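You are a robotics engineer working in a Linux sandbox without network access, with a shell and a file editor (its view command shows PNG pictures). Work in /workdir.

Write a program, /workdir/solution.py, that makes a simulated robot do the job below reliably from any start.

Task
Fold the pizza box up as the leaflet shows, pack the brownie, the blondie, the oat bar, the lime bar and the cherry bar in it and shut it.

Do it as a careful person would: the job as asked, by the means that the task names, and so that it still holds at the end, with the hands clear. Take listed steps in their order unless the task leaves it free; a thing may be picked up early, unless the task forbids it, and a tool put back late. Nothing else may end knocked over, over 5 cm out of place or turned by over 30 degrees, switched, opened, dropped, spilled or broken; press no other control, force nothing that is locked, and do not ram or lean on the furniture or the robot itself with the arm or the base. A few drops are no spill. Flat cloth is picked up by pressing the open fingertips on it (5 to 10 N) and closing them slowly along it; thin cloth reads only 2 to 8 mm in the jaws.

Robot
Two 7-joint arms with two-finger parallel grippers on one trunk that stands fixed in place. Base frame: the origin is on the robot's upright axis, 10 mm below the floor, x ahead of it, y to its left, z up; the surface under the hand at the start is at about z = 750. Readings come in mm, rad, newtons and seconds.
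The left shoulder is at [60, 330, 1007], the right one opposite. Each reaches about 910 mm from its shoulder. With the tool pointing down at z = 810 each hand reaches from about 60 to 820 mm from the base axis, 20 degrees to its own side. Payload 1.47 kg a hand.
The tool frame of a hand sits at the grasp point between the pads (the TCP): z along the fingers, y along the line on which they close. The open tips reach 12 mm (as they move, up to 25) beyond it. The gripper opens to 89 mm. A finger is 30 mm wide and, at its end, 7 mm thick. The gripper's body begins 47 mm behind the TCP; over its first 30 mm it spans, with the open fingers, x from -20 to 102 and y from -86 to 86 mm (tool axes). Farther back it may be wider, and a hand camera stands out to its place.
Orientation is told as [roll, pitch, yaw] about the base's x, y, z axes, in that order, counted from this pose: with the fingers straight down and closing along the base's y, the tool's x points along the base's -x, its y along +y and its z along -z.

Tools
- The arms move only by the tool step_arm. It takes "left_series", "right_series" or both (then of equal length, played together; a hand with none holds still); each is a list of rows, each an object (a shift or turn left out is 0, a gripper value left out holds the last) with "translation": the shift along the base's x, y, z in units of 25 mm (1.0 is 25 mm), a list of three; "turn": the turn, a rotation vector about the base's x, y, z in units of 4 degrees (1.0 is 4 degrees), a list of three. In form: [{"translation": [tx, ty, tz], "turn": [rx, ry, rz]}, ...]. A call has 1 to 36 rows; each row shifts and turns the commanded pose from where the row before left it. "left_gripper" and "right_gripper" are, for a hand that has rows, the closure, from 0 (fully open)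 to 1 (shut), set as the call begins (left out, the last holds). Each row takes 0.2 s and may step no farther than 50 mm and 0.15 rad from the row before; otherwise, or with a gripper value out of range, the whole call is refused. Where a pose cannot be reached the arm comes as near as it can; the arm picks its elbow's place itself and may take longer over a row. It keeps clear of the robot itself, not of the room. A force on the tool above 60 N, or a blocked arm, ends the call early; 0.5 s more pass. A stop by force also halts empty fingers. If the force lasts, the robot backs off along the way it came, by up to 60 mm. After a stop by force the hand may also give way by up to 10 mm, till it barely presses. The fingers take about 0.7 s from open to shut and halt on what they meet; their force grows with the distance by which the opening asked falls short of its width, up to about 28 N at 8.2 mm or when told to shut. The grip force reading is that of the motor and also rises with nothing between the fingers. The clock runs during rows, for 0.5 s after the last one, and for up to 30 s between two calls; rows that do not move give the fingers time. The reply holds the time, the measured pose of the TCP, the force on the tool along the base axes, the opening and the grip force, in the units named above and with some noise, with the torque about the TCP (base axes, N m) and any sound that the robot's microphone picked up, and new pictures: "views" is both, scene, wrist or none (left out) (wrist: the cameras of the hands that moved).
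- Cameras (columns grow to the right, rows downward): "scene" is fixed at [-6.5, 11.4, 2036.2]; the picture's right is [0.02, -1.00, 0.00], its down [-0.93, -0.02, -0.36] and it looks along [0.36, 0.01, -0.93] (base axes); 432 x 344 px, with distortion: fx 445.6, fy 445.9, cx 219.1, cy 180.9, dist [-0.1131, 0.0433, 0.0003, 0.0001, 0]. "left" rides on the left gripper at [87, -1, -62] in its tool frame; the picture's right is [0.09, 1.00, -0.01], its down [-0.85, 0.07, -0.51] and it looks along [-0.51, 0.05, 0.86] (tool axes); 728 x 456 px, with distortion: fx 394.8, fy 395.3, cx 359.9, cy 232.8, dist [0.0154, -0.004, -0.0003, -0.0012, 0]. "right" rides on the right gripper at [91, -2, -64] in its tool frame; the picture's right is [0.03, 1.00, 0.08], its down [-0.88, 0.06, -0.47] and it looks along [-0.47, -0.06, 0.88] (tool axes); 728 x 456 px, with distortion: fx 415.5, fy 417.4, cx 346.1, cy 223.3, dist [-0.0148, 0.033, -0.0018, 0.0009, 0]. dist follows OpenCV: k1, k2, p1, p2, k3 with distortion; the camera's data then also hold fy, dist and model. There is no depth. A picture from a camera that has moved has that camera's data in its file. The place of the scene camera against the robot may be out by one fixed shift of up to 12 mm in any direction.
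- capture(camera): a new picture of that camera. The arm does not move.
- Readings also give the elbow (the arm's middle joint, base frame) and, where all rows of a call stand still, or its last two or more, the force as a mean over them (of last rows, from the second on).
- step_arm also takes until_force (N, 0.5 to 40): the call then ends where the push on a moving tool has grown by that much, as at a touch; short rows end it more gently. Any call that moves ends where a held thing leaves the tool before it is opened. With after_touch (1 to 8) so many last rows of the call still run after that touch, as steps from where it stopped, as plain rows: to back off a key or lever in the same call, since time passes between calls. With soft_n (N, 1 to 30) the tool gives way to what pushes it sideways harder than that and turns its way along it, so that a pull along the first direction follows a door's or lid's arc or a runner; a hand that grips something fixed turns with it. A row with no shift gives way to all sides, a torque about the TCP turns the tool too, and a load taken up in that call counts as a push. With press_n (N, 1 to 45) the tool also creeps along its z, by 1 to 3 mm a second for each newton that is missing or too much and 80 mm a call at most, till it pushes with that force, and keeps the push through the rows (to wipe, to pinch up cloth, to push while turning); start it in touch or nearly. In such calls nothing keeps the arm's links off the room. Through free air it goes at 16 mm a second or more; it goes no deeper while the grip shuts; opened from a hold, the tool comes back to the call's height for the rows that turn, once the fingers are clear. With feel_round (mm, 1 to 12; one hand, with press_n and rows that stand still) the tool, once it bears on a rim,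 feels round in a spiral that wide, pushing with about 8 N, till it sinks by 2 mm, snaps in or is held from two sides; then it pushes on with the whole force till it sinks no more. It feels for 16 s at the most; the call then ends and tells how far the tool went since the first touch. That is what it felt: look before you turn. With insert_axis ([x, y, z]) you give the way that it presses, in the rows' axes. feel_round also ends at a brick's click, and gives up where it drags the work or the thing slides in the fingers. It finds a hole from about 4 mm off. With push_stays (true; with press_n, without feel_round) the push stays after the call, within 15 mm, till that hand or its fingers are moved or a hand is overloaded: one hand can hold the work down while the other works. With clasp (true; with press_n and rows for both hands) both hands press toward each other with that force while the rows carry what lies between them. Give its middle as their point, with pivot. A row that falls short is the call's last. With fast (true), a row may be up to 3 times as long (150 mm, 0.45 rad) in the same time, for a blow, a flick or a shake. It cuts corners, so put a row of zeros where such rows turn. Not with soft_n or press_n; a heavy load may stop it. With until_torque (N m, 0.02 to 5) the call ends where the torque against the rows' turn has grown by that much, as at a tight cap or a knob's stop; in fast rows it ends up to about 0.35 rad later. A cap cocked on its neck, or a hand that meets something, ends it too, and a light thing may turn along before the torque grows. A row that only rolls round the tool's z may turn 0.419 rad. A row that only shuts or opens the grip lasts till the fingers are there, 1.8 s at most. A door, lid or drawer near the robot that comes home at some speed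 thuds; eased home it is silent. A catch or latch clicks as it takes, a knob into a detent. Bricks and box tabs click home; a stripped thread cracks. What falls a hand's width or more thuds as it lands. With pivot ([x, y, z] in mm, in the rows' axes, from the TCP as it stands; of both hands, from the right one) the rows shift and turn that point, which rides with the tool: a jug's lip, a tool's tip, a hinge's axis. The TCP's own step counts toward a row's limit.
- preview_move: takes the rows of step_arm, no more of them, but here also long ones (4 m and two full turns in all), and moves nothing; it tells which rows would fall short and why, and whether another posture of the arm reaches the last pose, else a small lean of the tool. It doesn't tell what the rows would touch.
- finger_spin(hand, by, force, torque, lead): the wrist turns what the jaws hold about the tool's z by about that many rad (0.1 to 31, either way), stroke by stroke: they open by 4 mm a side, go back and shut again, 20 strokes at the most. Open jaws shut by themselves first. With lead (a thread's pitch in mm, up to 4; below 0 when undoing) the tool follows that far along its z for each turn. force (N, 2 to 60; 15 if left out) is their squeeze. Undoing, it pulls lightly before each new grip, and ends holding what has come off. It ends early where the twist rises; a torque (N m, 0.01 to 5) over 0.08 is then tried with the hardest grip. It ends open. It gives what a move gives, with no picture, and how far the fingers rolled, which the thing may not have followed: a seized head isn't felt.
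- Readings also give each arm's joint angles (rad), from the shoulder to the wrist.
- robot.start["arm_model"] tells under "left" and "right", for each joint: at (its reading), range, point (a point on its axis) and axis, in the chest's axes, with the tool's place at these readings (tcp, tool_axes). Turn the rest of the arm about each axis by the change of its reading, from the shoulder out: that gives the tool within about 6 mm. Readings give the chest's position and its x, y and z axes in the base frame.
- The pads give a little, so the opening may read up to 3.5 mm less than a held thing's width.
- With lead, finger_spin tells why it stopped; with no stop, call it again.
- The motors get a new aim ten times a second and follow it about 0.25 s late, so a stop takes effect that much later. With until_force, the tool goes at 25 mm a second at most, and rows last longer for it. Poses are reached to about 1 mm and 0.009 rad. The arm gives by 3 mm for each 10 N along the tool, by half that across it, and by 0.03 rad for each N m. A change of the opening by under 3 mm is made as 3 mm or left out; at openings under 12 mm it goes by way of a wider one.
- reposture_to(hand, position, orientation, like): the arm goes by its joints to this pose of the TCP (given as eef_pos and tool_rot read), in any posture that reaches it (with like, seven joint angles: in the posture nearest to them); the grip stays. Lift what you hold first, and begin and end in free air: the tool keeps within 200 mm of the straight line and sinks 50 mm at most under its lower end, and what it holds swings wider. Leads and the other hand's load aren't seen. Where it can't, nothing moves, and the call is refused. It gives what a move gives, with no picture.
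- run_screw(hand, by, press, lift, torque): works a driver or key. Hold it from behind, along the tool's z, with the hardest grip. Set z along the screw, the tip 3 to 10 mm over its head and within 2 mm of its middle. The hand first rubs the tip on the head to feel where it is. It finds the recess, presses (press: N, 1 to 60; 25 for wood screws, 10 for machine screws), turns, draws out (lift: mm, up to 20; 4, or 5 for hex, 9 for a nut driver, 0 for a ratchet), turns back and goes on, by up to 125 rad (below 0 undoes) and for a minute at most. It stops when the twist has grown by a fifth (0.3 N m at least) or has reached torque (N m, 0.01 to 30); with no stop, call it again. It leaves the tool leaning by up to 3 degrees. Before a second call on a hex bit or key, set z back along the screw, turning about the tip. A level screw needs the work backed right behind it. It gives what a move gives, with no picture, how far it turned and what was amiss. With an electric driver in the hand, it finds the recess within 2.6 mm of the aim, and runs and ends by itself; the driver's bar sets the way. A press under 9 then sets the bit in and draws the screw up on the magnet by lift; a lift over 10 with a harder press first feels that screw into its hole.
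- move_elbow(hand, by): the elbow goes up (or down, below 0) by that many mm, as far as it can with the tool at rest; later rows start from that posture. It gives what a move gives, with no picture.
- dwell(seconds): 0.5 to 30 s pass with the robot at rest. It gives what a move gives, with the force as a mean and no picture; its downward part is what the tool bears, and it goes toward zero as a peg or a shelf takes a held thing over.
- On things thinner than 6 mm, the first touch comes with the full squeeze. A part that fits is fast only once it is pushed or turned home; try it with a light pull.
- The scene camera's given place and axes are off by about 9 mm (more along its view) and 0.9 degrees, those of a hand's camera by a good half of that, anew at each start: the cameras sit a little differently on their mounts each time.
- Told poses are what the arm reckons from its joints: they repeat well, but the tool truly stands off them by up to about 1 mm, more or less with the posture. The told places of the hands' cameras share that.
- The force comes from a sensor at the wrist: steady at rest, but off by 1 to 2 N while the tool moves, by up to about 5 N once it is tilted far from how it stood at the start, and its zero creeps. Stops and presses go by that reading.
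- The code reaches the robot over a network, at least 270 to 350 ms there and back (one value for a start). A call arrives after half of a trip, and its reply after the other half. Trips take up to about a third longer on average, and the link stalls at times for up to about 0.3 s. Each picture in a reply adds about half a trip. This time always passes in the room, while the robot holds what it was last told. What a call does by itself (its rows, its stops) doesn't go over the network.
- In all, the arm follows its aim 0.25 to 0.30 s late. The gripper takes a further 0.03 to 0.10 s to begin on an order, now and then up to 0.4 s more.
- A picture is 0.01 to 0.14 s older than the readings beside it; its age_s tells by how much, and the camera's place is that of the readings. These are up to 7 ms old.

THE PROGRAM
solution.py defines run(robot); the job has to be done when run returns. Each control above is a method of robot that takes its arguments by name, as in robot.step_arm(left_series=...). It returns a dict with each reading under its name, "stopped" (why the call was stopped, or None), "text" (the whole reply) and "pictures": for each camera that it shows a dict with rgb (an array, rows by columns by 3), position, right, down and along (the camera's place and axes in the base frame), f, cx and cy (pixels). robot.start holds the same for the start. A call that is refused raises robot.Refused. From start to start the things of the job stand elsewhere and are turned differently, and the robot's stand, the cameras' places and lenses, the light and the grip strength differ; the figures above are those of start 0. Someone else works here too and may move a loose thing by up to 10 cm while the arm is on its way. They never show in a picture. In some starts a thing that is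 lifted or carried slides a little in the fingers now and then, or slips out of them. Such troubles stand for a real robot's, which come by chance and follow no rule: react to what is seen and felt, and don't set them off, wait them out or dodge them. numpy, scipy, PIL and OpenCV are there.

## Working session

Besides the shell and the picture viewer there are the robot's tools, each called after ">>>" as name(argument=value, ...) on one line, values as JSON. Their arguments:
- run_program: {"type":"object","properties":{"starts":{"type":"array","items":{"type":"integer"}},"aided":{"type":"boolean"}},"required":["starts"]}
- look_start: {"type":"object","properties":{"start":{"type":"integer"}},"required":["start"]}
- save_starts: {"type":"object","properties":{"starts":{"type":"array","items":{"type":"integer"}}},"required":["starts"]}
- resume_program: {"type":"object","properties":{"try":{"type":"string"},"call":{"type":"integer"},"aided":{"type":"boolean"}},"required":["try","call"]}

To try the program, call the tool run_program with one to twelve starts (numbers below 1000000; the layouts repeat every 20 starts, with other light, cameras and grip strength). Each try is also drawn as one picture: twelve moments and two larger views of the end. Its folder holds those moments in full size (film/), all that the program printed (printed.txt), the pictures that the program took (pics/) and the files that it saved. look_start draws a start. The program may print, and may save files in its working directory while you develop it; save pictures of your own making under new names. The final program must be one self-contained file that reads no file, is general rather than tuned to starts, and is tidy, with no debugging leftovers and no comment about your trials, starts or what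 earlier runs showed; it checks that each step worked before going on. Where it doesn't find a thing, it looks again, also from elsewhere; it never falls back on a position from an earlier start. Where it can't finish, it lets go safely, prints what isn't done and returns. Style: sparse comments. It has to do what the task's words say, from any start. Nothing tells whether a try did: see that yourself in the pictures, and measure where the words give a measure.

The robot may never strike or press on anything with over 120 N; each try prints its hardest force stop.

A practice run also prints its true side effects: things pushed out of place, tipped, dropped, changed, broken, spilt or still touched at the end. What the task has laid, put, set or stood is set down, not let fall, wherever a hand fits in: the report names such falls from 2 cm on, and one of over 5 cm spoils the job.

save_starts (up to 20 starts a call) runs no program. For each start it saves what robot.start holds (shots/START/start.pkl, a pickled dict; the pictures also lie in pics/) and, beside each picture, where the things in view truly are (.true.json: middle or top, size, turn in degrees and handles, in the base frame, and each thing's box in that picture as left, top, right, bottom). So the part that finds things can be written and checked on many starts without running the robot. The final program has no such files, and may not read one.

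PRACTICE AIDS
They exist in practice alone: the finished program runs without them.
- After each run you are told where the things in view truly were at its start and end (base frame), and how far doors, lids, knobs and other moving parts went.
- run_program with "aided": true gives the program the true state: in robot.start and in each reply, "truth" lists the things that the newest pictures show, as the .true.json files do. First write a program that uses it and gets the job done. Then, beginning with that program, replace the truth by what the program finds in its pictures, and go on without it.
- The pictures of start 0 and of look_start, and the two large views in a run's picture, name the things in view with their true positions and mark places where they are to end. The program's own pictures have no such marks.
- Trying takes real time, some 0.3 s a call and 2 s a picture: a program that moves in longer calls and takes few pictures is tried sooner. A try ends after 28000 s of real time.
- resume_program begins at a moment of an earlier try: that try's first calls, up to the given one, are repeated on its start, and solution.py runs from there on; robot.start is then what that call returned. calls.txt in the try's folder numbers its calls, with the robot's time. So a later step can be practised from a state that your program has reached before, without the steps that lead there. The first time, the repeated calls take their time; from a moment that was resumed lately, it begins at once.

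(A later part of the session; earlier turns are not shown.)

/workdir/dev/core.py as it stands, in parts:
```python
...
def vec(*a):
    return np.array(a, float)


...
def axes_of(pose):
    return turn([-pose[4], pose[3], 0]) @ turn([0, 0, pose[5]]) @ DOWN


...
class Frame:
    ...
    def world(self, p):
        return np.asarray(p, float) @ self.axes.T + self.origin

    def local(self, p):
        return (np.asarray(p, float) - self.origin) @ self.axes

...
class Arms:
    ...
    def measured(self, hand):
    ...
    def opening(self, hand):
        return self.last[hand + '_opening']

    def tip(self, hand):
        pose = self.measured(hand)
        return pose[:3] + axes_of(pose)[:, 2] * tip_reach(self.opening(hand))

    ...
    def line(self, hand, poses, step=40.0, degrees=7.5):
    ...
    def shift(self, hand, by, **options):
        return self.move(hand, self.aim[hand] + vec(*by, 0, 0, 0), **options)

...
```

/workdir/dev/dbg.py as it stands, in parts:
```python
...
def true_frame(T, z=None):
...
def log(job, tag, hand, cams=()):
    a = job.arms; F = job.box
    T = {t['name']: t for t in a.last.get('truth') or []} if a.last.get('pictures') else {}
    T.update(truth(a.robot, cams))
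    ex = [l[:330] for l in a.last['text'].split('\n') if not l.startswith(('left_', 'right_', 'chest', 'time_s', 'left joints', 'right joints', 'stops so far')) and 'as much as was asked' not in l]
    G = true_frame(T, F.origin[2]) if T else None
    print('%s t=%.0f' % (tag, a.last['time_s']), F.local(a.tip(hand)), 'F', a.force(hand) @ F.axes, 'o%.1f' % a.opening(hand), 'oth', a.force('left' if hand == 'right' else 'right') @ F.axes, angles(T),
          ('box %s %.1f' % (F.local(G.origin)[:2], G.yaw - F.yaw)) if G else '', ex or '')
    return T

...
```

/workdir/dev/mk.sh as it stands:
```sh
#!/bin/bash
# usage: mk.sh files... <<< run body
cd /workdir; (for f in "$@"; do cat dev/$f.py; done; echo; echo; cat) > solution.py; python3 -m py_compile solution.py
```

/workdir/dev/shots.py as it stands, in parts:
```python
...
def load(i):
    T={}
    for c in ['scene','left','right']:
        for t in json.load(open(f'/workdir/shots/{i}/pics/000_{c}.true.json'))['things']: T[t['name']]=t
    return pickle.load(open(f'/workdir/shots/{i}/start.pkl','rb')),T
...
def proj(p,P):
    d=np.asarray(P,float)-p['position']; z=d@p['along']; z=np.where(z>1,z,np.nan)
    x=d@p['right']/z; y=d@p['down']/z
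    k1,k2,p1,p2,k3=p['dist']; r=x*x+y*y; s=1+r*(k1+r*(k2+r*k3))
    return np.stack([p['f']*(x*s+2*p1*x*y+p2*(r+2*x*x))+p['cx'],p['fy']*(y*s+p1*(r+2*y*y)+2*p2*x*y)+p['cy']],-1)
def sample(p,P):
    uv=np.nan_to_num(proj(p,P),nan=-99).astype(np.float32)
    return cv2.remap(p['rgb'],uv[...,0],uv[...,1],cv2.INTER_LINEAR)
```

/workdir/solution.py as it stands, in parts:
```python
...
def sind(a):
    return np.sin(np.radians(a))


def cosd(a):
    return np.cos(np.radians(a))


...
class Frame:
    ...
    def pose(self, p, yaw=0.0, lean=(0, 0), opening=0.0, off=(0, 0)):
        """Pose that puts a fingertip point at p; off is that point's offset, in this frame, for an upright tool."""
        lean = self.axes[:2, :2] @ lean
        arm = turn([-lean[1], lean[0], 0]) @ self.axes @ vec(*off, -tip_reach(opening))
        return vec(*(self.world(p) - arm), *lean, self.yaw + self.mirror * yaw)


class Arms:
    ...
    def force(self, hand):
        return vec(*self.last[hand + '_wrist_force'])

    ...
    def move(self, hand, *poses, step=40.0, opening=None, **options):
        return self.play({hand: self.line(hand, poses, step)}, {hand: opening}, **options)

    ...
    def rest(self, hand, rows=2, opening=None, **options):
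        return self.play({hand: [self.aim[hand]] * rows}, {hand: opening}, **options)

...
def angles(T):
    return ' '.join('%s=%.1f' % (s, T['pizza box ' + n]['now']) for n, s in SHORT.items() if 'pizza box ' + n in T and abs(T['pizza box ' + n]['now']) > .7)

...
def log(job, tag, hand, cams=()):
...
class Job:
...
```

>>> resume_program(try="029_start6", call=52, aided=true)

```text
start 6: the program ran to its end; ended at 166 s after 29 calls; force stops 0; side effects: bake box is still touched; bake box inner is still touched; picture: runs/039_start6/film.png
truly, at the start (base frame, mm): pizza box middle [460.0, -27.0, 734.0], turned 0.0 degrees; brownie middle [668.0, -16.0, 755.0], turned -3.0 degrees; pizza box inside top [460.0, -25.0, 736.0], turned 0.0 degrees; blondie middle [692.0, -168.0, 755.0], turned 16.0 degrees; oat bar middle [666.0, 146.0, 755.0], turned 142.0 degrees; lime bar middle [681.0, 62.0, 756.0], turned 172.0 degrees; cherry bar middle [694.0, -77.0, 756.0], turned 20.0 degrees; pizza box right lid wing middle [563.0, 202.0, 734.0], turned to 0.0 degrees (shut 90.0, open 0.0); pizza box lid middle [462.0, 199.0, 734.0], turned to 0.0 degrees (shut 90.0, open 0.0); pizza box right back ear middle [572.0, 87.0, 734.0], turned to 0.0 degrees (shut 90.0, open 0.0); pizza box back wall middle [461.0, 89.0, 734.0], turned to -0.0 degrees (shut 90.0, open 0.0); pizza box lid flap middle [463.0, 305.0, 734.0], turned to 0.0 degrees (shut 90.0, open 0.0); pizza box left lid wing middle [362.0, 203.0, 734.0], turned to 0.0 degrees (shut 90.0, open 0.0); pizza box inner wall middle [459.0, -197.0, 734.0], turned to 0.0 degrees (shut 90.0, open 0.0); pizza box left back ear middle [351.0, 89.0, 734.0], turned to 0.0 degrees (shut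 90.0, open 0.0); pizza box wall top middle [459.0, -170.0, 734.0], turned to -0.0 degrees (shut 90.0, open 0.0)
truly, at the end (base frame, mm): pizza box middle [463.0, -25.0, 734.0], turned 1.0 degrees; brownie middle [668.0, -16.0, 755.0], turned -3.0 degrees; pizza box inside top [463.0, -23.0, 736.0], turned 1.0 degrees; blondie middle [692.0, -168.0, 755.0], turned 16.0 degrees; oat bar middle [666.0, 146.0, 755.0], turned 142.0 degrees; lime bar middle [681.0, 62.0, 756.0], turned 172.0 degrees; cherry bar middle [694.0, -77.0, 756.0], turned 20.0 degrees; pizza box wall top middle [464.0, -114.0, 784.0], turned to 53.7 degrees (shut 90.0, open 0.0); pizza box inner wall middle [464.0, -104.0, 764.0], turned to 107.7 degrees (shut 90.0, open 0.0); pizza box front wall middle [464.0, -117.0, 758.0], turned to 88.9 degrees (shut 90.0, open 0.0); pizza box right front ear middle [522.0, -112.0, 759.0], turned to 89.5 degrees (shut 90.0, open 0.0); pizza box left front ear middle [406.0, -114.0, 759.0], turned to 89.5 degrees (shut 90.0, open 0.0); pizza box back wall middle [462.0, 91.0, 734.0], turned to 0.0 degrees (shut 90.0, open 0.0); pizza box left back ear middle [401.0, 66.0, 759.0], turned to 83.7 degrees (shut 90.0, open 0.0); pizza box right back ear middle [523.0, 68.0, 759.0], turned to 82.0 degrees (shut 90.0, open 0.0); pizza box left side middle [375.0, -26.0, 758.0], turned to 87.8 degrees (shut 90.0, open 0.0)
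truly, parts that move: pizza box right lid wing turns from 90 (shut) to 0 (open) degrees: 0 at the start, 0 to 0 on the way, 0 at the end; pizza box lid turns from 90 (shut) to 0 (open) degrees: 0 at the start, 0 to 0 on the way, 0 at the end; pizza box right back ear turns from 90 (shut) to 0 (open) degrees: 0 at the start, 0 to 82 on the way, 82 at the end; pizza box back wall turns from 90 (shut) to 0 (open) degrees: -0 at the start, -0 to -0 on the way, 0 at the end; pizza box lid flap turns from 90 (shut) to 0 (open) degrees: 0 at the start, 0 to 0 on the way, 0 at the end; pizza box left lid wing turns from 90 (shut) to 0 (open) degrees: 0 at the start, 0 to 0 on the way, 0 at the end; pizza box inner wall turns from 90 (shut) to 0 (open) degrees: 0 at the start, 0 to 118.9 on the way, 107.7 at the end; pizza box left back ear turns from 90 (shut) to 0 (open) degrees: 0 at the start, 0 to 83.7 on the way, 83.7 at the end
w=90.7 wt=49.2 iw=41.2 box [0.5 0.4] 0.0 
press35 t=142 [ -0.6 -80.8  54.2] F [-3.4  3.2 40.1] o0.0 oth [-1.6  0.7 42.1] Ls=85.7 Lfe=93.5 Rfe=99.0 Lbe=83.7 Rbe=82.0 fw=90.7 wt=53.9 iw=37.4 box [0.5 0.3] 0.2 
out t=145 [  0.7 -66.8  59.6] F [-0.  -1.1  1.7] o0.0 oth [-2.4  1.1 42.9] Ls=85.7 Lfe=92.3 Rfe=94.6 Lbe=83.7 Rbe=82.0 fw=90.6 wt=45.0 iw=34.0 box [0.5 0.3] 0.2 
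open t=147 [  0.9 -71.   59.9] F [-0.1 -1.2  1.5] o16.7 oth [-2.4  1.3 43.2] Ls=85.7 Lfe=92.3 Rfe=94.6 Lbe=83.7 Rbe=82.0 fw=90.6 wt=45.0 iw=35.5 box [0.5 0.3] 0.2 
open t=148 [  0.5 -79.5  60.8] F [-0.7  0.5  2.5] o34.0 oth [-2.4  1.5 43.1] Ls=85.7 Lfe=88.9 Rfe=88.7 Lbe=83.7 Rbe=82.0 fw=84.6 wt=47.6 iw=38.9 box [0.5 0.3] 0.2 
open t=150 [  0.9 -87.7  60. ] F [-1.2  0.4  2.8] o50.0 oth [-2.4  1.4 42.9] Ls=85.7 Lfe=88.9 Rfe=88.6 Lbe=83.7 Rbe=82.0 fw=84.4 wt=48.3 iw=39.4 box [0.5 0.3] 0.2 
lean t=152 [  1.7 -83.2  42.1] F [ 0.5 -0.1  3.4] o50.5 oth [-2.7  1.4 43.5] Ls=85.7 Lfe=89.1 Rfe=89.8 Lbe=83.7 Rbe=82.0 fw=85.9 wt=53.0 iw=44.0 box [0.5 0.3] 0.2 
psi95 t=153 [  1.5 -74.3  40.1] F [ 0.6 -0.5  2.6] o45.6 oth [-2.4  1.5 43.1] Ls=85.8 Lfe=93.3 Rfe=95.9 Lbe=83.7 Rbe=82.0 fw=90.7 wt=53.3 iw=43.8 box [0.5 0.3] 0.2 
psi115 t=155 [  1.9 -73.3  33.1] F [0.2 1.2 4.1] o41.3 oth [-2.5  1.5 43.7] Ls=85.8 Lfe=93.4 Rfe=94.6 Lbe=83.7 Rbe=82.0 fw=90.6 wt=55.2 iw=58.7 box [0.5 0.3] 0.2 
psi130 t=156 [  1.9 -75.4  29. ] F [0.1 0.9 4.6] o35.9 oth [-2.3  1.5 43.2] Ls=85.9 Lfe=91.2 Rfe=91.5 Lbe=83.7 Rbe=82.0 fw=88.8 wt=56.8 iw=70.9 box [0.5 0.3] 0.2 
psi145 t=158 [  1.8 -78.4  25.6] F [0.9 1.2 3.7] o29.7 oth [-2.3  1.2 43. ] Ls=86.0 Lfe=89.3 Rfe=89.3 Lbe=83.7 Rbe=82.0 fw=87.6 wt=57.2 iw=83.9 box [0.5 0.3] 0.2 
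psi158 t=159 [  1.7 -81.2  22.8] F [-1.2  0.7  4.9] o24.3 oth [-2.1  1.3 42.8] Ls=86.4 Lfe=89.4 Rfe=89.4 Lbe=83.7 Rbe=82.0 fw=88.4 wt=56.1 iw=96.7 box [0.5 0.3] 0.2 
psi170 t=161 [  1.7 -84.   20.2] F [0.6 1.6 3.1] o17.6 oth [-2.3  1.4 43.1] Ls=87.1 Lfe=89.5 Rfe=89.5 Lbe=83.7 Rbe=82.0 fw=89.1 wt=57.7 iw=106.6 box [0.5 0.3] 0.2 
psi180 t=162 [  1.6 -86.2  18.4] F [0.9 3.2 1.8] o11.9 oth [-2.3  1.3 43.1] Ls=87.5 Lfe=89.8 Rfe=89.8 Lbe=83.7 Rbe=82.0 fw=90.0 wt=59.7 iw=114.4 box [0.5 0.3] 0.2 
shut t=164 [  1.6 -87.6  18.1] F [0.5 2.5 1.6] o9.2 oth [-2.2  1.2 42.9] Ls=87.8 Lfe=90.0 Rfe=90.0 Lbe=83.7 Rbe=82.0 fw=90.5 wt=60.6 iw=118.9 box [0.5 0.3] 0.2 
open t=166 [  1.1 -88.1  18. ] F [-0.9  1.6  0.6] o30.5 oth [-2.3  1.2 43. ] Ls=87.8 Lfe=89.5 Rfe=89.5 Lbe=83.7 Rbe=82.0 fw=88.9 wt=53.9 iw=107.7 box [0.5 0.3] 0.2
```

```bash
cd /workdir && head -13 runs/039_start6/printed.txt | cut -c1-230
```

```text
ready t=122 [   0.6 -204.7    2.6] F [ 0.2 -0.1  0.3] o0.0 oth [-2.8  0.4 42.8] Ls=86.6 Rs=82.6 Rfe=83.3 Lbe=83.7 Rbe=82.0 iw=15.4 box [0. 0.] 0.0 
raise5 t=124 [   0.6 -199.3    8. ] F [ -6.4 -29.   10.6] o0.0 oth [-2.3  0.9 42.6] Ls=86.6 Rs=82.6 Rfe=83.3 Lbe=83.7 Rbe=82.0 iw=21.5 box [ 0.2 -0. ] 0.0 
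raise30 t=126 [   0.9 -173.4   38.7] F [-0.2 -4.6  2. ] o0.0 oth [-2.5  1.1 42.8] Ls=86.6 Rs=82.6 Rfe=83.3 Lbe=83.7 Rbe=82.0 fw=1.6 wt=13.0 iw=46.7 box [0.4 0.2] 0.2 
raise60 t=129 [   0.7 -141.1   67.5] F [ 0.6 -2.8  0.9] o0.0 oth [-2.6  1.2 43. ] Ls=86.6 Lfe=86.3 Rfe=83.3 Lbe=83.7 Rbe=82.0 fw=31.3 wt=14.4 iw=48.0 box [0.5 0.3] 0.2 
raise90 t=131 [  0.6 -96.5  78.3] F [-0.3 -1.8  2.7] o0.0 oth [-2.4  1.  42.9] Ls=86.6 Lfe=86.6 Rfe=84.5 Lbe=83.7 Rbe=82.0 fw=65.1 wt=14.4 iw=48.7 box [0.5 0.3] 0.2 
low t=133 [  0.7 -98.1  64.4] F [-0.4 -1.8  3.2] o0.0 oth [-2.7  1.3 43.6] Ls=86.3 Lfe=88.5 Rfe=87.8 Lbe=83.7 Rbe=82.0 fw=81.0 wt=9.1 iw=35.9 box [0.5 0.3] 0.2 
psi30 t=134 [ -1.  -87.2  61.5] F [-0.6 -5.4  5.8] o0.0 oth [-2.6  1.1 43.2] Ls=86.0 Lfe=99.3 Rfe=93.2 Lbe=83.7 Rbe=82.0 fw=90.9 wt=12.4 iw=36.6 box [0.5 0.3] 0.2 
psi60 t=136 [ -0.9 -82.5  57.6] F [-1.8 -3.6 13. ] o0.0 oth [-2.2  1.2 42.9] Ls=85.6 Lfe=113.4 Rfe=99.1 Lbe=83.7 Rbe=82.0 fw=91.6 wt=28.5 iw=45.2 box [0.5 0.4] 0.0 
psi80 t=137 [ -1.  -80.8  55.4] F [-3.8 -1.8 19.8] o0.0 oth [-2.1  1.1 42.9] Ls=85.5 Lfe=113.0 Rfe=98.8 Lbe=83.7 Rbe=82.0 fw=91.6 wt=43.0 iw=42.1 box [0.5 0.4] 0.0 
press15 t=139 [ -0.6 -80.9  55.1] F [-3.8  1.  24.8] o0.0 oth [-1.8  0.8 42.3] Ls=85.7 Lfe=100.3 Rfe=98.4 Lbe=83.7 Rbe=82.0 fw=91.0 wt=45.9 iw=41.9 box [0.5 0.4] 0.0 
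press25 t=140 [ -0.6 -80.9  54.6] F [-3.1  2.  32.2] o0.0 oth [-1.7  0.9 42. ] Ls=85.7 Lfe=94.0 Rfe=98.5 Lbe=83.7 Rbe=82.0 fw=90.7 wt=49.2 iw=41.2 box [0.5 0.4] 0.0 
press35 t=142 [ -0.6 -80.8  54.2] F [-3.4  3.2 40.1] o0.0 oth [-1.6  0.7 42.1] Ls=85.7 Lfe=93.5 Rfe=99.0 Lbe=83.7 Rbe=82.0 fw=90.7 wt=53.9 iw=37.4 box [0.5 0.3] 0.2 
out t=145 [  0.7 -66.8  59.6] F [-0.  -1.1  1.7] o0.0 oth [-2.4  1.1 42.9] Ls=85.7 Lfe=92.3 Rfe=94.6 Lbe=83.7 Rbe=82.0 fw=90.6 wt=45.0 iw=34.0 box [0.5 0.3] 0.2 
```

```bash
cd /workdir && dev/mk.sh core dbg exp <<'EOF'
def run(robot):
    j = Job(robot, 733); a = j.arms; A, B = j.A, j.B; F = j.box
    P = lambda y, z, lean=0: F.pose((0, y, z), -270, (0, -lean), 0, (0, 15))
    a.move(A, P(-199, 5, 8), opening=0)
    for ts in ((4,), (10, 16, 22, 30), (40, 50, 60, 70, 80, 90)):
        a.move(A, *[P(-91.5 - 92 * cosd(t), 80 * sind(t), min(4 + t, 15)) for t in ts], step=8, views='wrist'); T = log(j, 'raise%d' % ts[-1], A)
    if abs(a.force(A)[1]) < 1: return
    a.move(A, P(-78, 72, 8), P(-70, 64, 4), P(-69, 58), step=5, views='wrist'); log(j, 'over', A)
    a.move(A, *[F.pose((0, -69 - 15 * cosd(s) - 6 * sind(s), 58), -270 + s) for s in range(0, 91, 6)], views='wrist'); log(j, 'spun', A)
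    Q = lambda y, z, lean=0, w=0: F.pose((0, y, z), -180, (0, -lean), w, (0, w / 2))
    a.move(A, Q(-75, 57, 0, 10), Q(-75, 56, 0, 20), opening=20, views='wrist'); log(j, 'open', A)
    for z, lean in ((54, 15), (48, 15), (43, 12), (38, 8), (32, 4), (25, 0), (18, 0)):
        a.move(A, Q(-74, z, lean, 20), step=4, views='wrist'); log(j, 'z%d' % z, A)
        if a.force(A)[2] > 25: break
    for w in (14, 10, 0):
        a.move(A, Q(-93.3 + max(w, 9.7), 18, 0, max(w, 9.7)), opening=w, views='wrist'); log(j, 'w%d' % w, A)
    a.rest(A, opening=30, views='both'); log(j, 'open', A)
EOF
sed -i "s/if 'pizza box ' + n in T and abs/if 'ear' not in n and 'pizza box ' + n in T and abs/" solution.py
```

```text
(no output)
```

>>> resume_program(try="029_start6", call=52, aided=true)

```text
start 6: the program ran to its end; ended at 152 s after 21 calls; force stops 0; side effects: bake box is still touched; bake box inner is still touched; picture: runs/040_start6/film.png
truly, at the start (base frame, mm): pizza box middle [460.0, -27.0, 734.0], turned 0.0 degrees; brownie middle [668.0, -16.0, 755.0], turned -3.0 degrees; pizza box inside top [460.0, -25.0, 736.0], turned 0.0 degrees; blondie middle [692.0, -168.0, 755.0], turned 16.0 degrees; oat bar middle [666.0, 146.0, 755.0], turned 142.0 degrees; lime bar middle [681.0, 62.0, 756.0], turned 172.0 degrees; cherry bar middle [694.0, -77.0, 756.0], turned 20.0 degrees; pizza box right lid wing middle [563.0, 202.0, 734.0], turned to 0.0 degrees (shut 90.0, open 0.0); pizza box lid middle [462.0, 199.0, 734.0], turned to 0.0 degrees (shut 90.0, open 0.0); pizza box right back ear middle [572.0, 87.0, 734.0], turned to 0.0 degrees (shut 90.0, open 0.0); pizza box back wall middle [461.0, 89.0, 734.0], turned to -0.0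 degrees (shut 90.0, open 0.0); pizza box lid flap middle [463.0, 305.0, 734.0], turned to 0.0 degrees (shut 90.0, open 0.0); pizza box left lid wing middle [362.0, 203.0, 734.0], turned to 0.0 degrees (shut 90.0, open 0.0); pizza box inner wall middle [459.0, -197.0, 734.0], turned to 0.0 degrees (shut 90.0, open 0.0); pizza box left back ear middle [351.0, 89.0, 734.0], turned to 0.0 degrees (shut 90.0, open 0.0); pizza box wall top middle [459.0, -170.0, 734.0], turned to -0.0 degrees (shut 90.0, open 0.0)
truly, at the end (base frame, mm): pizza box middle [463.0, -25.0, 734.0], turned 1.0 degrees; brownie middle [668.0, -16.0, 755.0], turned -3.0 degrees; pizza box inside top [463.0, -23.0, 736.0], turned 1.0 degrees; blondie middle [692.0, -168.0, 755.0], turned 16.0 degrees; oat bar middle [666.0, 146.0, 755.0], turned 142.0 degrees; lime bar middle [681.0, 62.0, 756.0], turned 172.0 degrees; cherry bar middle [694.0, -77.0, 756.0], turned 20.0 degrees; pizza box wall top middle [463.0, -115.0, 784.0], turned to 50.3 degrees (shut 90.0, open 0.0); pizza box inner wall middle [463.0, -104.0, 765.0], turned to 108.8 degrees (shut 90.0, open 0.0); pizza box front wall middle [464.0, -117.0, 758.0], turned to 88.8 degrees (shut 90.0, open 0.0); pizza box left front ear middle [405.0, -114.0, 759.0], turned to 89.5 degrees (shut 90.0, open 0.0); pizza box right front ear middle [522.0, -113.0, 759.0], turned to 89.5 degrees (shut 90.0, open 0.0); pizza box back wall middle [461.0, 91.0, 734.0], turned to 0.0 degrees (shut 90.0, open 0.0); pizza box left back ear middle [401.0, 66.0, 759.0], turned to 83.7 degrees (shut 90.0, open 0.0); pizza box right back ear middle [522.0, 68.0, 759.0], turned to 82.0 degrees (shut 90.0, open 0.0); pizza box left side middle [375.0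, -26.0, 758.0], turned to 87.7 degrees (shut 90.0, open 0.0)
truly, parts that move: pizza box right lid wing turns from 90 (shut) to 0 (open) degrees: 0 at the start, 0 to 0 on the way, 0 at the end; pizza box lid turns from 90 (shut) to 0 (open) degrees: 0 at the start, 0 to 0 on the way, 0 at the end; pizza box right back ear turns from 90 (shut) to 0 (open) degrees: 0 at the start, 0 to 82 on the way, 82 at the end; pizza box back wall turns from 90 (shut) to 0 (open) degrees: -0 at the start, -0 to -0 on the way, 0 at the end; pizza box lid flap turns from 90 (shut) to 0 (open) degrees: 0 at the start, 0 to 0 on the way, 0 at the end; pizza box left lid wing turns from 90 (shut) to 0 (open) degrees: 0 at the start, 0 to 0 on the way, 0 at the end; pizza box inner wall turns from 90 (shut) to 0 (open) degrees: 0 at the start, 0 to 120.8 on the way, 108.8 at the end; pizza box left back ear turns from 90 (shut) to 0 (open) degrees: 0 at the start, 0 to 83.7 on the way, 83.7 at the end
raise4 t=121 [  -0.1 -199.7    3.5] F [ 0.2 -3.8  0.3] o0.0 oth [-2.7  0.3 43. ] Ls=86.6 Rs=82.6 wt=5.2 iw=22.8 box [0. 0.] 0.0 
raise30 t=124 [  -0.1 -185.7   36. ] F [-0.  -1.5 -0.8] o0.0 oth [-2.6  0.6 42.6] Ls=86.6 Rs=82.6 fw=13.5 wt=9.4 iw=28.6 box [0. 0.] 0.0 
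raise90 t=127 [   0.3 -105.6   76.2] F [ 0.3 -1.7  1.6] o0.0 oth [-2.6  0.4 42.7] Ls=86.3 fw=78.6 wt=9.0 iw=27.4 box [ 0.2 -0.1] -0.1 
over t=130 [  1.1 -82.7  60.7] F [-1.3 -1.5  6.1] o0.0 oth [-2.7  0.4 43.2] Ls=86.0 fw=90.9 wt=37.0 iw=38.5 box [ 0.2 -0.1] -0.1 
spun t=134 [  2.  -74.4  60.8] F [ 0.5 -2.   5.4] o0.0 oth [-2.4  0.7 43.1] Ls=85.8 fw=90.9 wt=37.3 iw=34.4 box [ 0.2 -0.1] -0.1 
open t=136 [  1.9 -81.6  59.8] F [0.5 0.6 6.1] o20.5 oth [-2.5  0.5 43. ] Ls=85.6 fw=90.4 wt=38.7 iw=34.1 box [ 0.2 -0.1] -0.1 
z54 t=137 [  2.  -81.8  55.2] F [ 0.3 -1.   6.9] o20.5 oth [-2.4  0.9 43.2] Ls=85.6 fw=90.7 wt=42.3 iw=36.0 box [ 0.2 -0.1] -0.1 
z48 t=139 [  2.2 -81.6  51.5] F [-1.1 -1.6 11.2] o20.8 oth [-2.1  0.5 42.6] Ls=85.8 fw=90.6 wt=49.8 iw=39.9 box [ 0.2 -0.1] -0.1 
z43 t=140 [  2.4 -81.4  49.2] F [-2.8 -1.9 15.6] o21.6 oth [-2.1  0.6 42.6] Ls=85.5 fw=91.0 wt=54.8 iw=43.5 box [ 0.2 -0.1] -0.1 
z38 t=142 [  2.3 -81.2  46.9] F [-4.4 -2.1 19.2] o23.2 oth [-2.   0.5 42.3] Ls=85.8 fw=90.9 wt=52.5 iw=57.8 box [ 0.2 -0.1] -0.1 
z32 t=143 [  3.8 -81.4  39.7] F [-0.  -0.4 12.3] o21.9 oth [-2.5  1.  43.3] Ls=86.4 fw=90.6 wt=50.7 iw=80.9 box [ 0.5 -0. ] 0.2 
z25 t=144 [  3.  -81.7  29.6] F [-0.4 -0.6  7.9] o21.9 oth [-2.4  0.6 43. ] Ls=86.5 fw=90.3 wt=51.5 iw=96.7 box [ 0.5 -0. ] 0.2 
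z18 t=146 [  1.8 -82.2  21.6] F [ 0.8 -0.6  5.1] o21.6 oth [-2.3  0.7 42.6] Ls=86.6 fw=89.2 wt=53.3 iw=103.3 box [ 0.5 -0. ] 0.2 
w14 t=148 [  1.6 -85.1  18.9] F [2.2 0.5 2.5] o15.9 oth [-2.4  0.8 42.9] Ls=87.2 fw=89.4 wt=55.7 iw=111.5 box [ 0.5 -0. ] 0.2 
w10 t=149 [  0.9 -86.7  18.4] F [2.4 0.8 1.4] o12.4 oth [-2.3  0.8 42.9] Ls=87.5 fw=90.1 wt=56.3 iw=117.5 box [ 0.2 -0.1] -0.1 
w0 t=150 [  0.8 -88.2  17.7] F [1.1 0.4 1.1] o9.2 oth [-2.4  0.9 42.9] Ls=87.7 fw=90.6 wt=58.6 iw=120.8 box [ 0.2 -0.1] -0.1 
open t=152 [  0.3 -87.6  18.5] F [-0.8  2.3  1.4] o30.8 oth [-2.4  0.7 42.9] Ls=87.7 fw=88.8 wt=50.3 iw=108.6 box [ 0.2 -0.1] -0.1
```

```bash
cd /workdir && cat dev/shots.py; cat dev/mont.py; ls v; ls runs/040_start6/pics | head -50; ls runs/00[2-9]_start*/pics | head -80
```

```text
import json,pickle,numpy as np,cv2
def load(i):
    T={}
    for c in ['scene','left','right']:
        for t in json.load(open(f'/workdir/shots/{i}/pics/000_{c}.true.json'))['things']: T[t['name']]=t
    return pickle.load(open(f'/workdir/shots/{i}/start.pkl','rb')),T
def loadpic(path):
    p=json.load(open(path[:-4]+'.json')); p={k:(np.array(v) if isinstance(v,list) else v) for k,v in p.items()}
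    p['rgb']=cv2.imread(path)[:,:,::-1].copy(); return p
def proj(p,P):
    d=np.asarray(P,float)-p['position']; z=d@p['along']; z=np.where(z>1,z,np.nan)
    x=d@p['right']/z; y=d@p['down']/z
    k1,k2,p1,p2,k3=p['dist']; r=x*x+y*y; s=1+r*(k1+r*(k2+r*k3))
    return np.stack([p['f']*(x*s+2*p1*x*y+p2*(r+2*x*x))+p['cx'],p['fy']*(y*s+p1*(r+2*y*y)+2*p2*x*y)+p['cy']],-1)
def sample(p,P):
    uv=np.nan_to_num(proj(p,P),nan=-99).astype(np.float32)
    return cv2.remap(p['rgb'],uv[...,0],uv[...,1],cv2.INTER_LINEAR)
import sys,cv2,numpy as np
# usage: mont.py out cols scale flip files...
out,cols,scale,flip=sys.argv[1],int(sys.argv[2]),float(sys.argv[3]),int(sys.argv[4])
ims=[]
for f in sys.argv[5:]:
    im=cv2.imread(f)
    if flip and 'scene' not in f: im=im[::-1,::-1].copy()
    if ims: s=H/im.shape[0]
    else: s=scale
    im=cv2.resize(im,None,fx=s,fy=s,interpolation=cv2.INTER_AREA if s<1 else cv2.INTER_CUBIC)
    if not ims: H=im.shape[0]
    cv2.putText(im,f.split('/')[-1][:-4],(3,14),0,0.5,(0,255,255),1)
    ims.append(im)
W=max(i.shape[1] for i in ims);H=max(i.shape[0] for i in ims)
ims=[cv2.copyMakeBorder(i,0,H-i.shape[0],0,W-i.shape[1],0) for i in ims]
while len(ims)%cols: ims.append(np.zeros_like(ims[0]))
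cv2.imwrite(out,np.vstack([np.hstack(ims[i:i+cols]) for i in range(0,len(ims),cols)]))
a.png
b.png
scenes0.png
scenes1.png
074_right.json
074_right.png
075_scene.json
075_scene.png
076_left.json
076_left.png
077_right.json
077_right.png
079_right.json
079_right.png
080_right.json
080_right.png
081_right.json
081_right.png
083_right.json
083_right.png
084_right.json
084_right.png
086_right.json
086_right.png
087_right.json
087_right.png
088_right.json
088_right.png
089_right.json
089_right.png
090_right.json
090_right.png
092_right.json
092_right.png
093_right.json
093_right.png
094_right.json
094_right.png
095_right.json
095_right.png
096_right.json
096_right.png
097_right.json
097_right.png
099_right.json
099_right.png
099_scene.json
099_scene.png
runs/002_start0/pics:
000_left.json
000_left.png
000_right.json
000_right.png
000_scene.json
000_scene.png
001_left.json
001_left.png
002_left.json
002_left.png
003_left.json
003_left.png
005_left.json
005_left.png
006_left.json
006_left.png
007_left.json
007_left.png
009_left.json
009_left.png
010_left.json
010_left.png
011_left.json
011_left.png
013_left.json
013_left.png
014_left.json
014_left.png
015_left.json
015_left.png
017_left.json
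017_left.png
017_right.json
017_right.png
018_left.json
018_left.png
018_right.json
018_right.png
020_left.json
020_left.png
020_right.json
020_right.png
020_scene.json
020_scene.png

runs/003_start6/pics:
000_left.json
000_left.png
000_right.json
000_right.png
000_scene.json
000_scene.png

runs/004_start6/pics:
000_left.json
000_left.png
000_right.json
000_right.png
000_scene.json
000_scene.png
012_right.json
012_right.png
014_right.json
014_right.png
015_right.json
015_right.png
021_right.json
021_right.png
022_right.json
022_right.png
023_right.json
023_right.png
025_right.json
025_right.png
026_right.json
026_right.png
028_right.json
028_right.png
029_right.json
```

```bash
cd /workdir && rm -f v/b.png && python3 dev/mont.py v/b.png 2 1.0 1 runs/040_start6/pics/0{77,88,97,99}_right.png && echo ok
```

```text
ok
```

View /workdir/v/b.png

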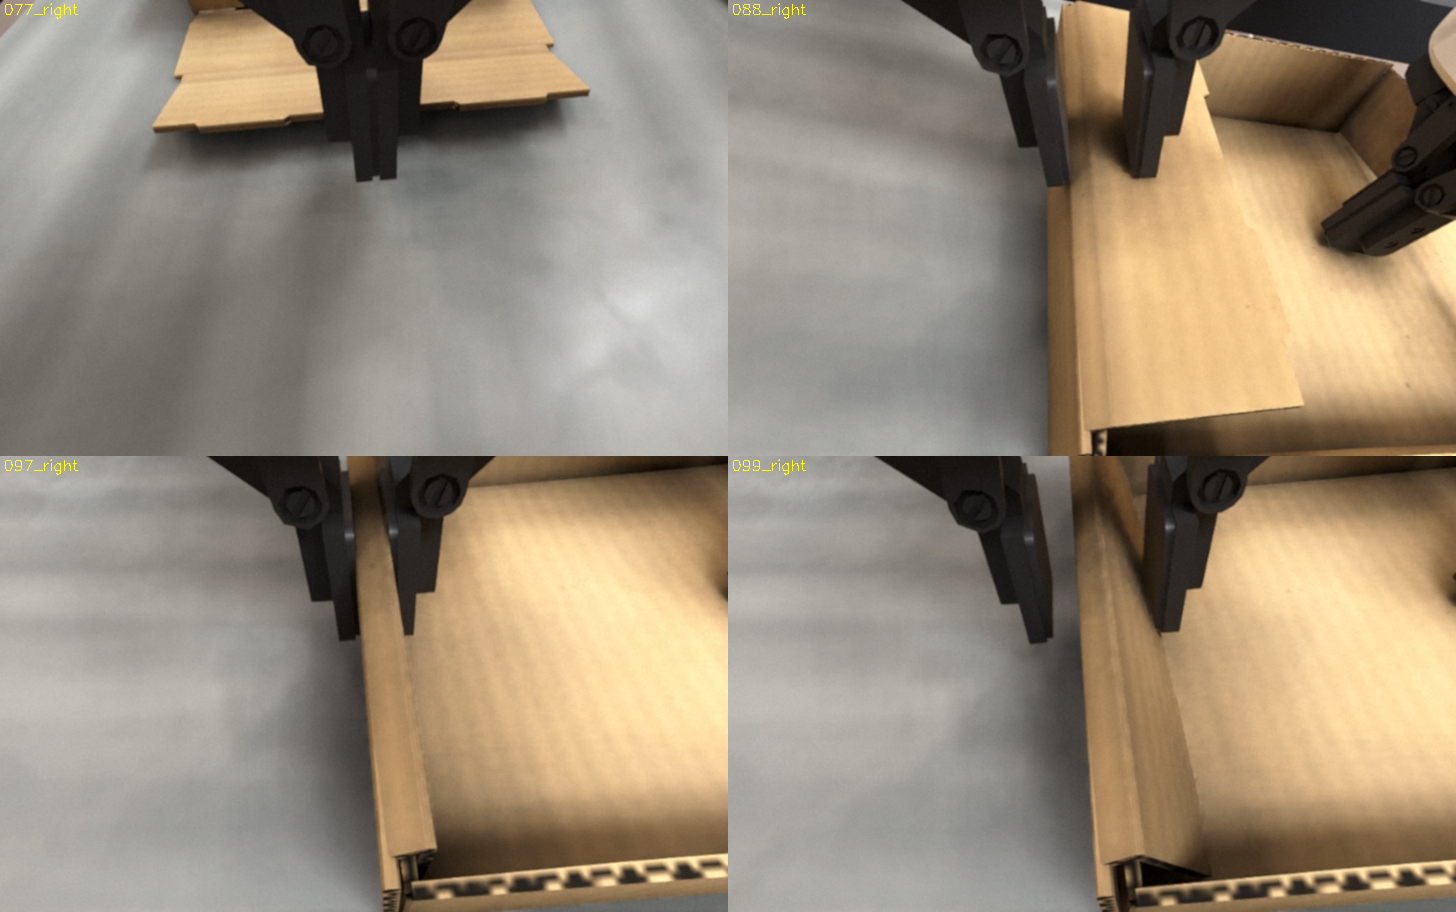

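```bash
cd /workdir && rm -f v/b.png && cat > dev/rect.py <<'EOF'
import sys; sys.path.insert(0,'/workdir/dev')
from shots import *
exec(open('/workdir/dev/core.py').read()); exec(open('/workdir/dev/dbg.py').read())
def rect(p,F,x0,x1,y0,y1,z,s):
    X,Y=np.meshgrid(np.arange(x0,x1,1/s),np.arange(y1,y0,-1/s))
    return sample(p,F.world(np.stack([X,Y,0*X+z],-1)))
EOF
python3 - <<'EOF'
exec(open('/workdir/dev/rect.py').read())
best=[]
for i in range(20):
    st,T=load(i); F=true_frame(T)
    for c in ('left','right'):
        p=st['pictures'][c]; p={k:(np.array(v) if isinstance(v,list) else v) for k,v in p.items()}
        for sx in (-1,1):
            P=F.world(np.array([[sx*140,-80,3],[sx*140,-160,3],[sx*20,-200,3],[sx*20,-80,3]]))
            uv=proj(p,P)
            if np.all((uv>0)&(uv<[728,456])): best.append((np.linalg.norm(P.mean(0)-p['position']),i,c,sx))
print(sorted(best))
ims=[]
for d,i,c,sx in sorted(best)[:2]:
    st,T=load(i); F=true_frame(T); p=st['pictures'][c]; p={k:(np.array(v) if isinstance(v,list) else v) for k,v in p.items()}
    x0,x1=(0,150) if sx>0 else (-150,0)
    im=rect(p,F,x0,x1,-205,-65,3,5)[:,:,::-1].copy()
    for x in range(x0,x1,10): cv2.line(im,((x-x0)*5,0),((x-x0)*5,8),(0,0,255)); cv2.putText(im,str(x),((x-x0)*5,20),0,.35,(0,0,255))
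    for y in range(-200,-65,10): cv2.line(im,(0,(-65-y)*5),(8,(-65-y)*5),(0,0,255)); cv2.putText(im,str(y),(10,(-65-y)*5),0,.35,(0,0,255))
    ims.append(im)
cv2.imwrite('/workdir/v/b.png',np.hstack(ims))
EOF
```

```text
[(np.float64(343.914620097686), 19, 'right', 1), (np.float64(344.2352596746491), 11, 'right', 1), (np.float64(345.00772009464487), 0, 'right', 1), (np.float64(373.3191125070371), 8, 'right', 1), (np.float64(383.99521363843604), 2, 'right', -1), (np.float64(395.43592748150314), 7, 'right', 1), (np.float64(396.3999142317471), 6, 'right', 1), (np.float64(396.5527302014862), 1, 'right', -1), (np.float64(401.0626937884446), 12, 'left', 1), (np.float64(404.91697626109897), 14, 'right', 1), (np.float64(411.51285437265875), 3, 'right', 1), (np.float64(428.19597206826535), 4, 'right', 1), (np.float64(446.03148845750644), 1, 'right', 1), (np.float64(450.52448141315955), 2, 'right', 1), (np.float64(453.60356847371264), 9, 'right', 1), (np.float64(458.867712314538), 18, 'left', 1), (np.float64(464.8636627544146), 12, 'right', 1), (np.float64(466.7702531485379), 16, 'right', 1), (np.float64(467.57973166752146), 10, 'left', 1), (np.float64(476.09021871736655), 15, 'right', 1), (np.float64(484.0132873158195), 16, 'left', 1), (np.float64(498.09387295855953), 17, 'right', -1), (np.float64(576.6105511293545), 17, 'right', 1)]
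```

View /workdir/v/b.png

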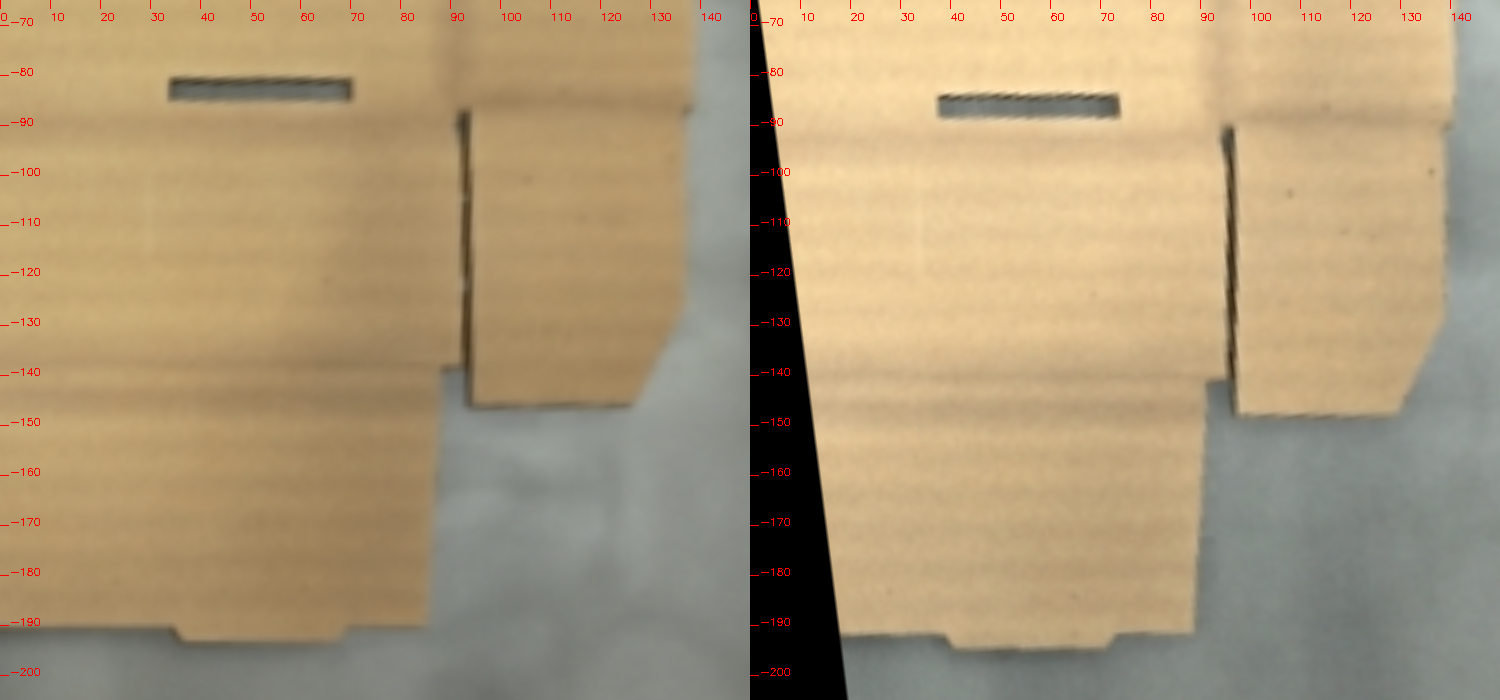

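```bash
cd /workdir && sed -n 50,62p runs/040_start6/calls.txt; dev/mk.sh core dbg exp <<'EOF'
def run(robot):
    j = Job(robot, 733); a = j.arms; A, B = j.A, j.B; F = j.box
    P = lambda y, z, lean=0: F.pose((0, y, z), -270, (0, -lean), 0, (0, 15))
    def M(tag):
        T = {t['name']: t for t in a.last['truth']}
        g = lambda n: T.get('pizza box ' + n, {}).get('now', np.nan)
        fw, wt, iw = g('front wall'), g('wall top'), g('inner wall')
        h1 = vec(0, -91.5, 1.5); h2 = h1 + 48 * vec(0, -cosd(fw), sind(fw)); h3 = h2 + 6.7 * vec(0, -cosd(fw + wt), sind(fw + wt))
        f = a.force(A) @ F.axes; t = vec(*a.last[A + '_torque']) @ F.axes; p = F.local(a.measured(A)[:3])
        c = F.local(a.tip(A) + axes_of(a.measured(A))[:, 0] * -15)
        print(tag, c, f, 'fw %.1f wt %.1f iw %.1f' % (fw, wt, iw), 'Ls %.1f ears %.0f %.0f' % (g('left side'), g('left front ear'), g('right front ear')), 'M', ['%.3f' % (t[0] + np.cross(p - h, f)[0] / 1000) for h in (h1, h2, h3)], ['%.3f' % (np.cross(c - h, f)[0] / 1000) for h in (h1, h2, h3)], a.last.get('sound'))
    a.move(A, P(-82, 70, -8), step=5, views='wrist'); M('a')
    for y, z in ((-79, 64), (-76, 60), (-75, 57), (-74, 54), (-74, 51), (-73, 48), (-73, 45), (-73, 42), (-73, 39), (-73, 36)):
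        a.move(A, P(y, z, -8), step=5); a.rest(A, 3, views='wrist'); M(z)
EOF
```

```text
50 112.2 s step_arm
51 114.5 s step_arm
52 116.9 s step_arm
53 117.4 s capture
54 117.9 s capture
55 118.4 s capture
56 119.9 s step_arm
57 121.2 s step_arm
58 123.6 s step_arm
59 127.2 s step_arm
60 130.1 s step_arm
61 134.3 s step_arm
62 135.8 s step_arm
```

>>> resume_program(try="040_start6", call=59, aided=true)

```text
start 6: the program ran to its end; ended at 158 s after 24 calls; force stops 0; side effects: bake box is still touched; bake box roll is still touched; bake box inner is still touched; picture: runs/041_start6/film.png
truly, at the start (base frame, mm): pizza box middle [460.0, -27.0, 734.0], turned 0.0 degrees; brownie middle [668.0, -16.0, 755.0], turned -3.0 degrees; pizza box inside top [460.0, -25.0, 736.0], turned 0.0 degrees; blondie middle [692.0, -168.0, 755.0], turned 16.0 degrees; oat bar middle [666.0, 146.0, 755.0], turned 142.0 degrees; lime bar middle [681.0, 62.0, 756.0], turned 172.0 degrees; cherry bar middle [694.0, -77.0, 756.0], turned 20.0 degrees; pizza box right lid wing middle [563.0, 202.0, 734.0], turned to 0.0 degrees (shut 90.0, open 0.0); pizza box lid middle [462.0, 199.0, 734.0], turned to 0.0 degrees (shut 90.0, open 0.0); pizza box right back ear middle [572.0, 87.0, 734.0], turned to 0.0 degrees (shut 90.0, open 0.0); pizza box back wall middle [461.0, 89.0, 734.0], turned to -0.0 degrees (shut 90.0, open 0.0); pizza box lid flap middle [463.0, 305.0, 734.0], turned to 0.0 degrees (shut 90.0, open 0.0); pizza box left lid wing middle [362.0, 203.0, 734.0], turned to 0.0 degrees (shut 90.0, open 0.0); pizza box inner wall middle [459.0, -197.0, 734.0], turned to 0.0 degrees (shut 90.0, open 0.0); pizza box left back ear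 middle [351.0, 89.0, 734.0], turned to 0.0 degrees (shut 90.0, open 0.0); pizza box wall top middle [459.0, -170.0, 734.0], turned to -0.0 degrees (shut 90.0, open 0.0)
truly, at the end (base frame, mm): pizza box middle [463.0, -25.0, 734.0], turned 1.0 degrees; brownie middle [668.0, -16.0, 755.0], turned -3.0 degrees; pizza box inside top [463.0, -23.0, 736.0], turned 1.0 degrees; blondie middle [692.0, -168.0, 755.0], turned 16.0 degrees; oat bar middle [666.0, 146.0, 755.0], turned 142.0 degrees; lime bar middle [681.0, 62.0, 756.0], turned 172.0 degrees; cherry bar middle [694.0, -77.0, 756.0], turned 20.0 degrees; pizza box wall top middle [464.0, -113.0, 783.0], turned to 66.9 degrees (shut 90.0, open 0.0); pizza box inner wall middle [463.0, -86.0, 781.0], turned to 31.0 degrees (shut 90.0, open 0.0); pizza box front wall middle [464.0, -116.0, 758.0], turned to 90.8 degrees (shut 90.0, open 0.0); pizza box back wall middle [462.0, 91.0, 734.0], turned to 0.0 degrees (shut 90.0, open 0.0); pizza box left back ear middle [400.0, 66.0, 760.0], turned to 83.7 degrees (shut 90.0, open 0.0); pizza box right back ear middle [523.0, 68.0, 760.0], turned to 82.0 degrees (shut 90.0, open 0.0); pizza box left front ear middle [404.0, -110.0, 760.0], turned to 98.2 degrees (shut 90.0, open 0.0); pizza box left side middle [375.0, -26.0, 758.0], turned to 86.1 degrees (shut 90.0, open 0.0); pizza box right side middle [551.0, -24.0, 758.0], turned to 86.0 degrees (shut 90.0, open 0.0)
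truly, parts that move: pizza box right lid wing turns from 90 (shut) to 0 (open) degrees: 0 at the start, 0 to 0 on the way, 0 at the end; pizza box lid turns from 90 (shut) to 0 (open) degrees: 0 at the start, 0 to 0 on the way, 0 at the end; pizza box right back ear turns from 90 (shut) to 0 (open) degrees: 0 at the start, 0 to 82 on the way, 82 at the end; pizza box back wall turns from 90 (shut) to 0 (open) degrees: -0 at the start, -0 to -0 on the way, 0 at the end; pizza box lid flap turns from 90 (shut) to 0 (open) degrees: 0 at the start, 0 to 0 on the way, 0 at the end; pizza box left lid wing turns from 90 (shut) to 0 (open) degrees: 0 at the start, 0 to 0 on the way, 0 at the end; pizza box inner wall turns from 90 (shut) to 0 (open) degrees: 0 at the start, 0 to 43 on the way, 31 at the end; pizza box left back ear turns from 90 (shut) to 0 (open) degrees: 0 at the start, 0 to 83.7 on the way, 83.7 at the end
a [ -0.  -82.6  70. ] [-0.8 -2.5  1.4] fw 90.5 wt 7.6 iw 24.2 Ls 86.3 ears 90 91 M ['0.212', '0.092', '0.074'] ['0.183', '0.063', '0.045'] None
64 [  0.8 -79.1  66.8] [-1.  -3.9  6.1] fw 90.7 wt 14.0 iw 32.4 Ls 86.1 ears 95 92 M ['0.351', '0.160', '0.125'] ['0.330', '0.139', '0.104'] None
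60 [  1.4 -76.   63.7] [-1.7 -3.2  7.3] fw 91.0 wt 22.5 iw 37.1 Ls 85.7 ears 100 94 M ['0.290', '0.131', '0.092'] ['0.311', '0.152', '0.113'] None
57 [  1.  -73.7  61. ] [-1.8 -1.9  7.7] fw 91.0 wt 32.0 iw 37.1 Ls 85.5 ears 100 94 M ['0.229', '0.132', '0.093'] ['0.249', '0.153', '0.114'] None
54 [  1.4 -72.1  58.1] [-1.1 -0.6  7.4] fw 91.0 wt 41.0 iw 37.1 Ls 85.3 ears 100 96 M ['0.137', '0.102', '0.066'] ['0.177', '0.143', '0.107'] None
51 [  1.  -71.1  56.1] [-0.4  0.1  7.6] fw 90.9 wt 47.9 iw 37.1 Ls 85.3 ears 98 97 M ['0.168', '0.167', '0.129'] ['0.149', '0.149', '0.111'] None
48 [  1.4 -70.3  54.4] [-2.2 -0.6 10.5] fw 91.2 wt 50.0 iw 40.8 Ls 85.0 ears 103 97 M ['0.236', '0.197', '0.140'] ['0.253', '0.215', '0.158'] None
45 [  1.9 -69.9  52.7] [-2.9 -0.9 13.4] fw 91.1 wt 53.1 iw 42.7 Ls 84.9 ears 101 97 M ['0.250', '0.196', '0.120'] ['0.334', '0.280', '0.204'] None
42 [  2.9 -68.6  51.9] [-3.5 -0.7 17.7] fw 91.0 wt 58.5 iw 38.6 Ls 84.9 ears 99 97 M ['0.259', '0.212', '0.108'] ['0.439', '0.392', '0.287'] None
39 [  2.8 -68.7  51.3] [-4.3 -1.  22. ] fw 90.9 wt 62.2 iw 35.2 Ls 85.3 ears 98 97 M ['0.327', '0.264', '0.130'] ['0.551', '0.488', '0.353'] None
36 [  3.6 -68.   50.9] [-5.5 -1.6 27.7] fw 90.8 wt 66.5 iw 31.4 Ls 86.0 ears 98 nan M ['0.384', '0.291', '0.116'] ['0.729', '0.636', '0.460'] None
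```

```bash
cd /workdir
cat >> dev/dbg.py <<'EOF'

def front_log(j, tag):
    a, F, A = j.arms, j.box, j.A
    T = {t['name']: t for t in a.last.get('truth') or []}
    G = true_frame(T, F.origin[2])
    ex = [l[:200] for l in a.last['text'].split('\n') if not l.startswith(('left_', 'right_', 'chest', 'time_s', 'left joints', 'right joints', 'stops so far')) and 'as much as was asked' not in l]
    g = lambda n: T.get('pizza box ' + n, {}).get('now', np.nan)
    print(tag, F.local(a.tip(A)), a.force(A) @ F.axes, 'o%.1f' % a.opening(A), 'B', a.force(j.B) @ F.axes, 'fw %.1f wt %.1f iw %.1f' % (g('front wall'), g('wall top'), g('inner wall')),
          'S %.1f %.1f ears %.0f %.0f' % (g('left side'), g('right side'), g('left front ear'), g('right front ear')), (F.local(G.origin)[:2], round(G.yaw - F.yaw, 1).item()) if G else '', ex or '')
EOF
dev/mk.sh core dbg exp <<'EOF'
def run(robot):
    j = Job(robot, 733); a = j.arms; A, B = j.A, j.B; F = j.box
    P = lambda y, z, lean=0: F.pose((0, y, z), -270, (0, -lean), 0, (0, 15))
    a.aim[A] = P(-74, 54, -8)
    a.shift(B, (0, 0, 100), views='scene'); a.aim[B] = a.measured(B); front_log(j, 'Bup')
    for s in (-1, 1):
        S = lambda x, z: F.pose((s * x, 45, z), 270, (0, 12), 0, (-s * 6, 0))
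        a.move(B, S(105, 80), S(105, 35), step=20); a.move(B, S(86, 35), step=5, views='both'); front_log(j, 'in')
        a.move(B, S(105, 35), S(105, 80), step=20, views='both'); front_log(j, 'out')
    a.move(A, P(-70, 54, 0), P(-70, 49, 0), step=4, views='wrist'); front_log(j, 'flat')
    a.move(A, *[F.pose((0, -70 - 15 * cosd(s) - 6 * sind(s), 50), -270 + s) for s in range(0, 91, 6)], views='wrist'); front_log(j, 'spun')
    Q = lambda y, z, lean=0, w=0: F.pose((0, y, z), -180, (0, -lean), w, (0, w / 2))
    a.move(A, Q(-75, 50, 0, 10), Q(-75, 50, 0, 20), opening=20, views='wrist'); front_log(j, 'open')
    for z, lean in ((48, 12), (43, 12), (38, 8), (32, 4), (25, 0), (18, 0)):
        a.move(A, Q(-74, z, lean, 20), step=4, views='wrist'); front_log(j, 'z%d' % z)
        if a.force(A)[2] > 25: break
    for w in (14, 10, 0):
        a.move(A, Q(-93.3 + max(w, 9.7), 18, 0, max(w, 9.7)), opening=w, views='wrist'); front_log(j, 'w%d' % w)
    a.rest(A, opening=30, views='both'); front_log(j, 'open')
EOF
```

```text
(no output)
```

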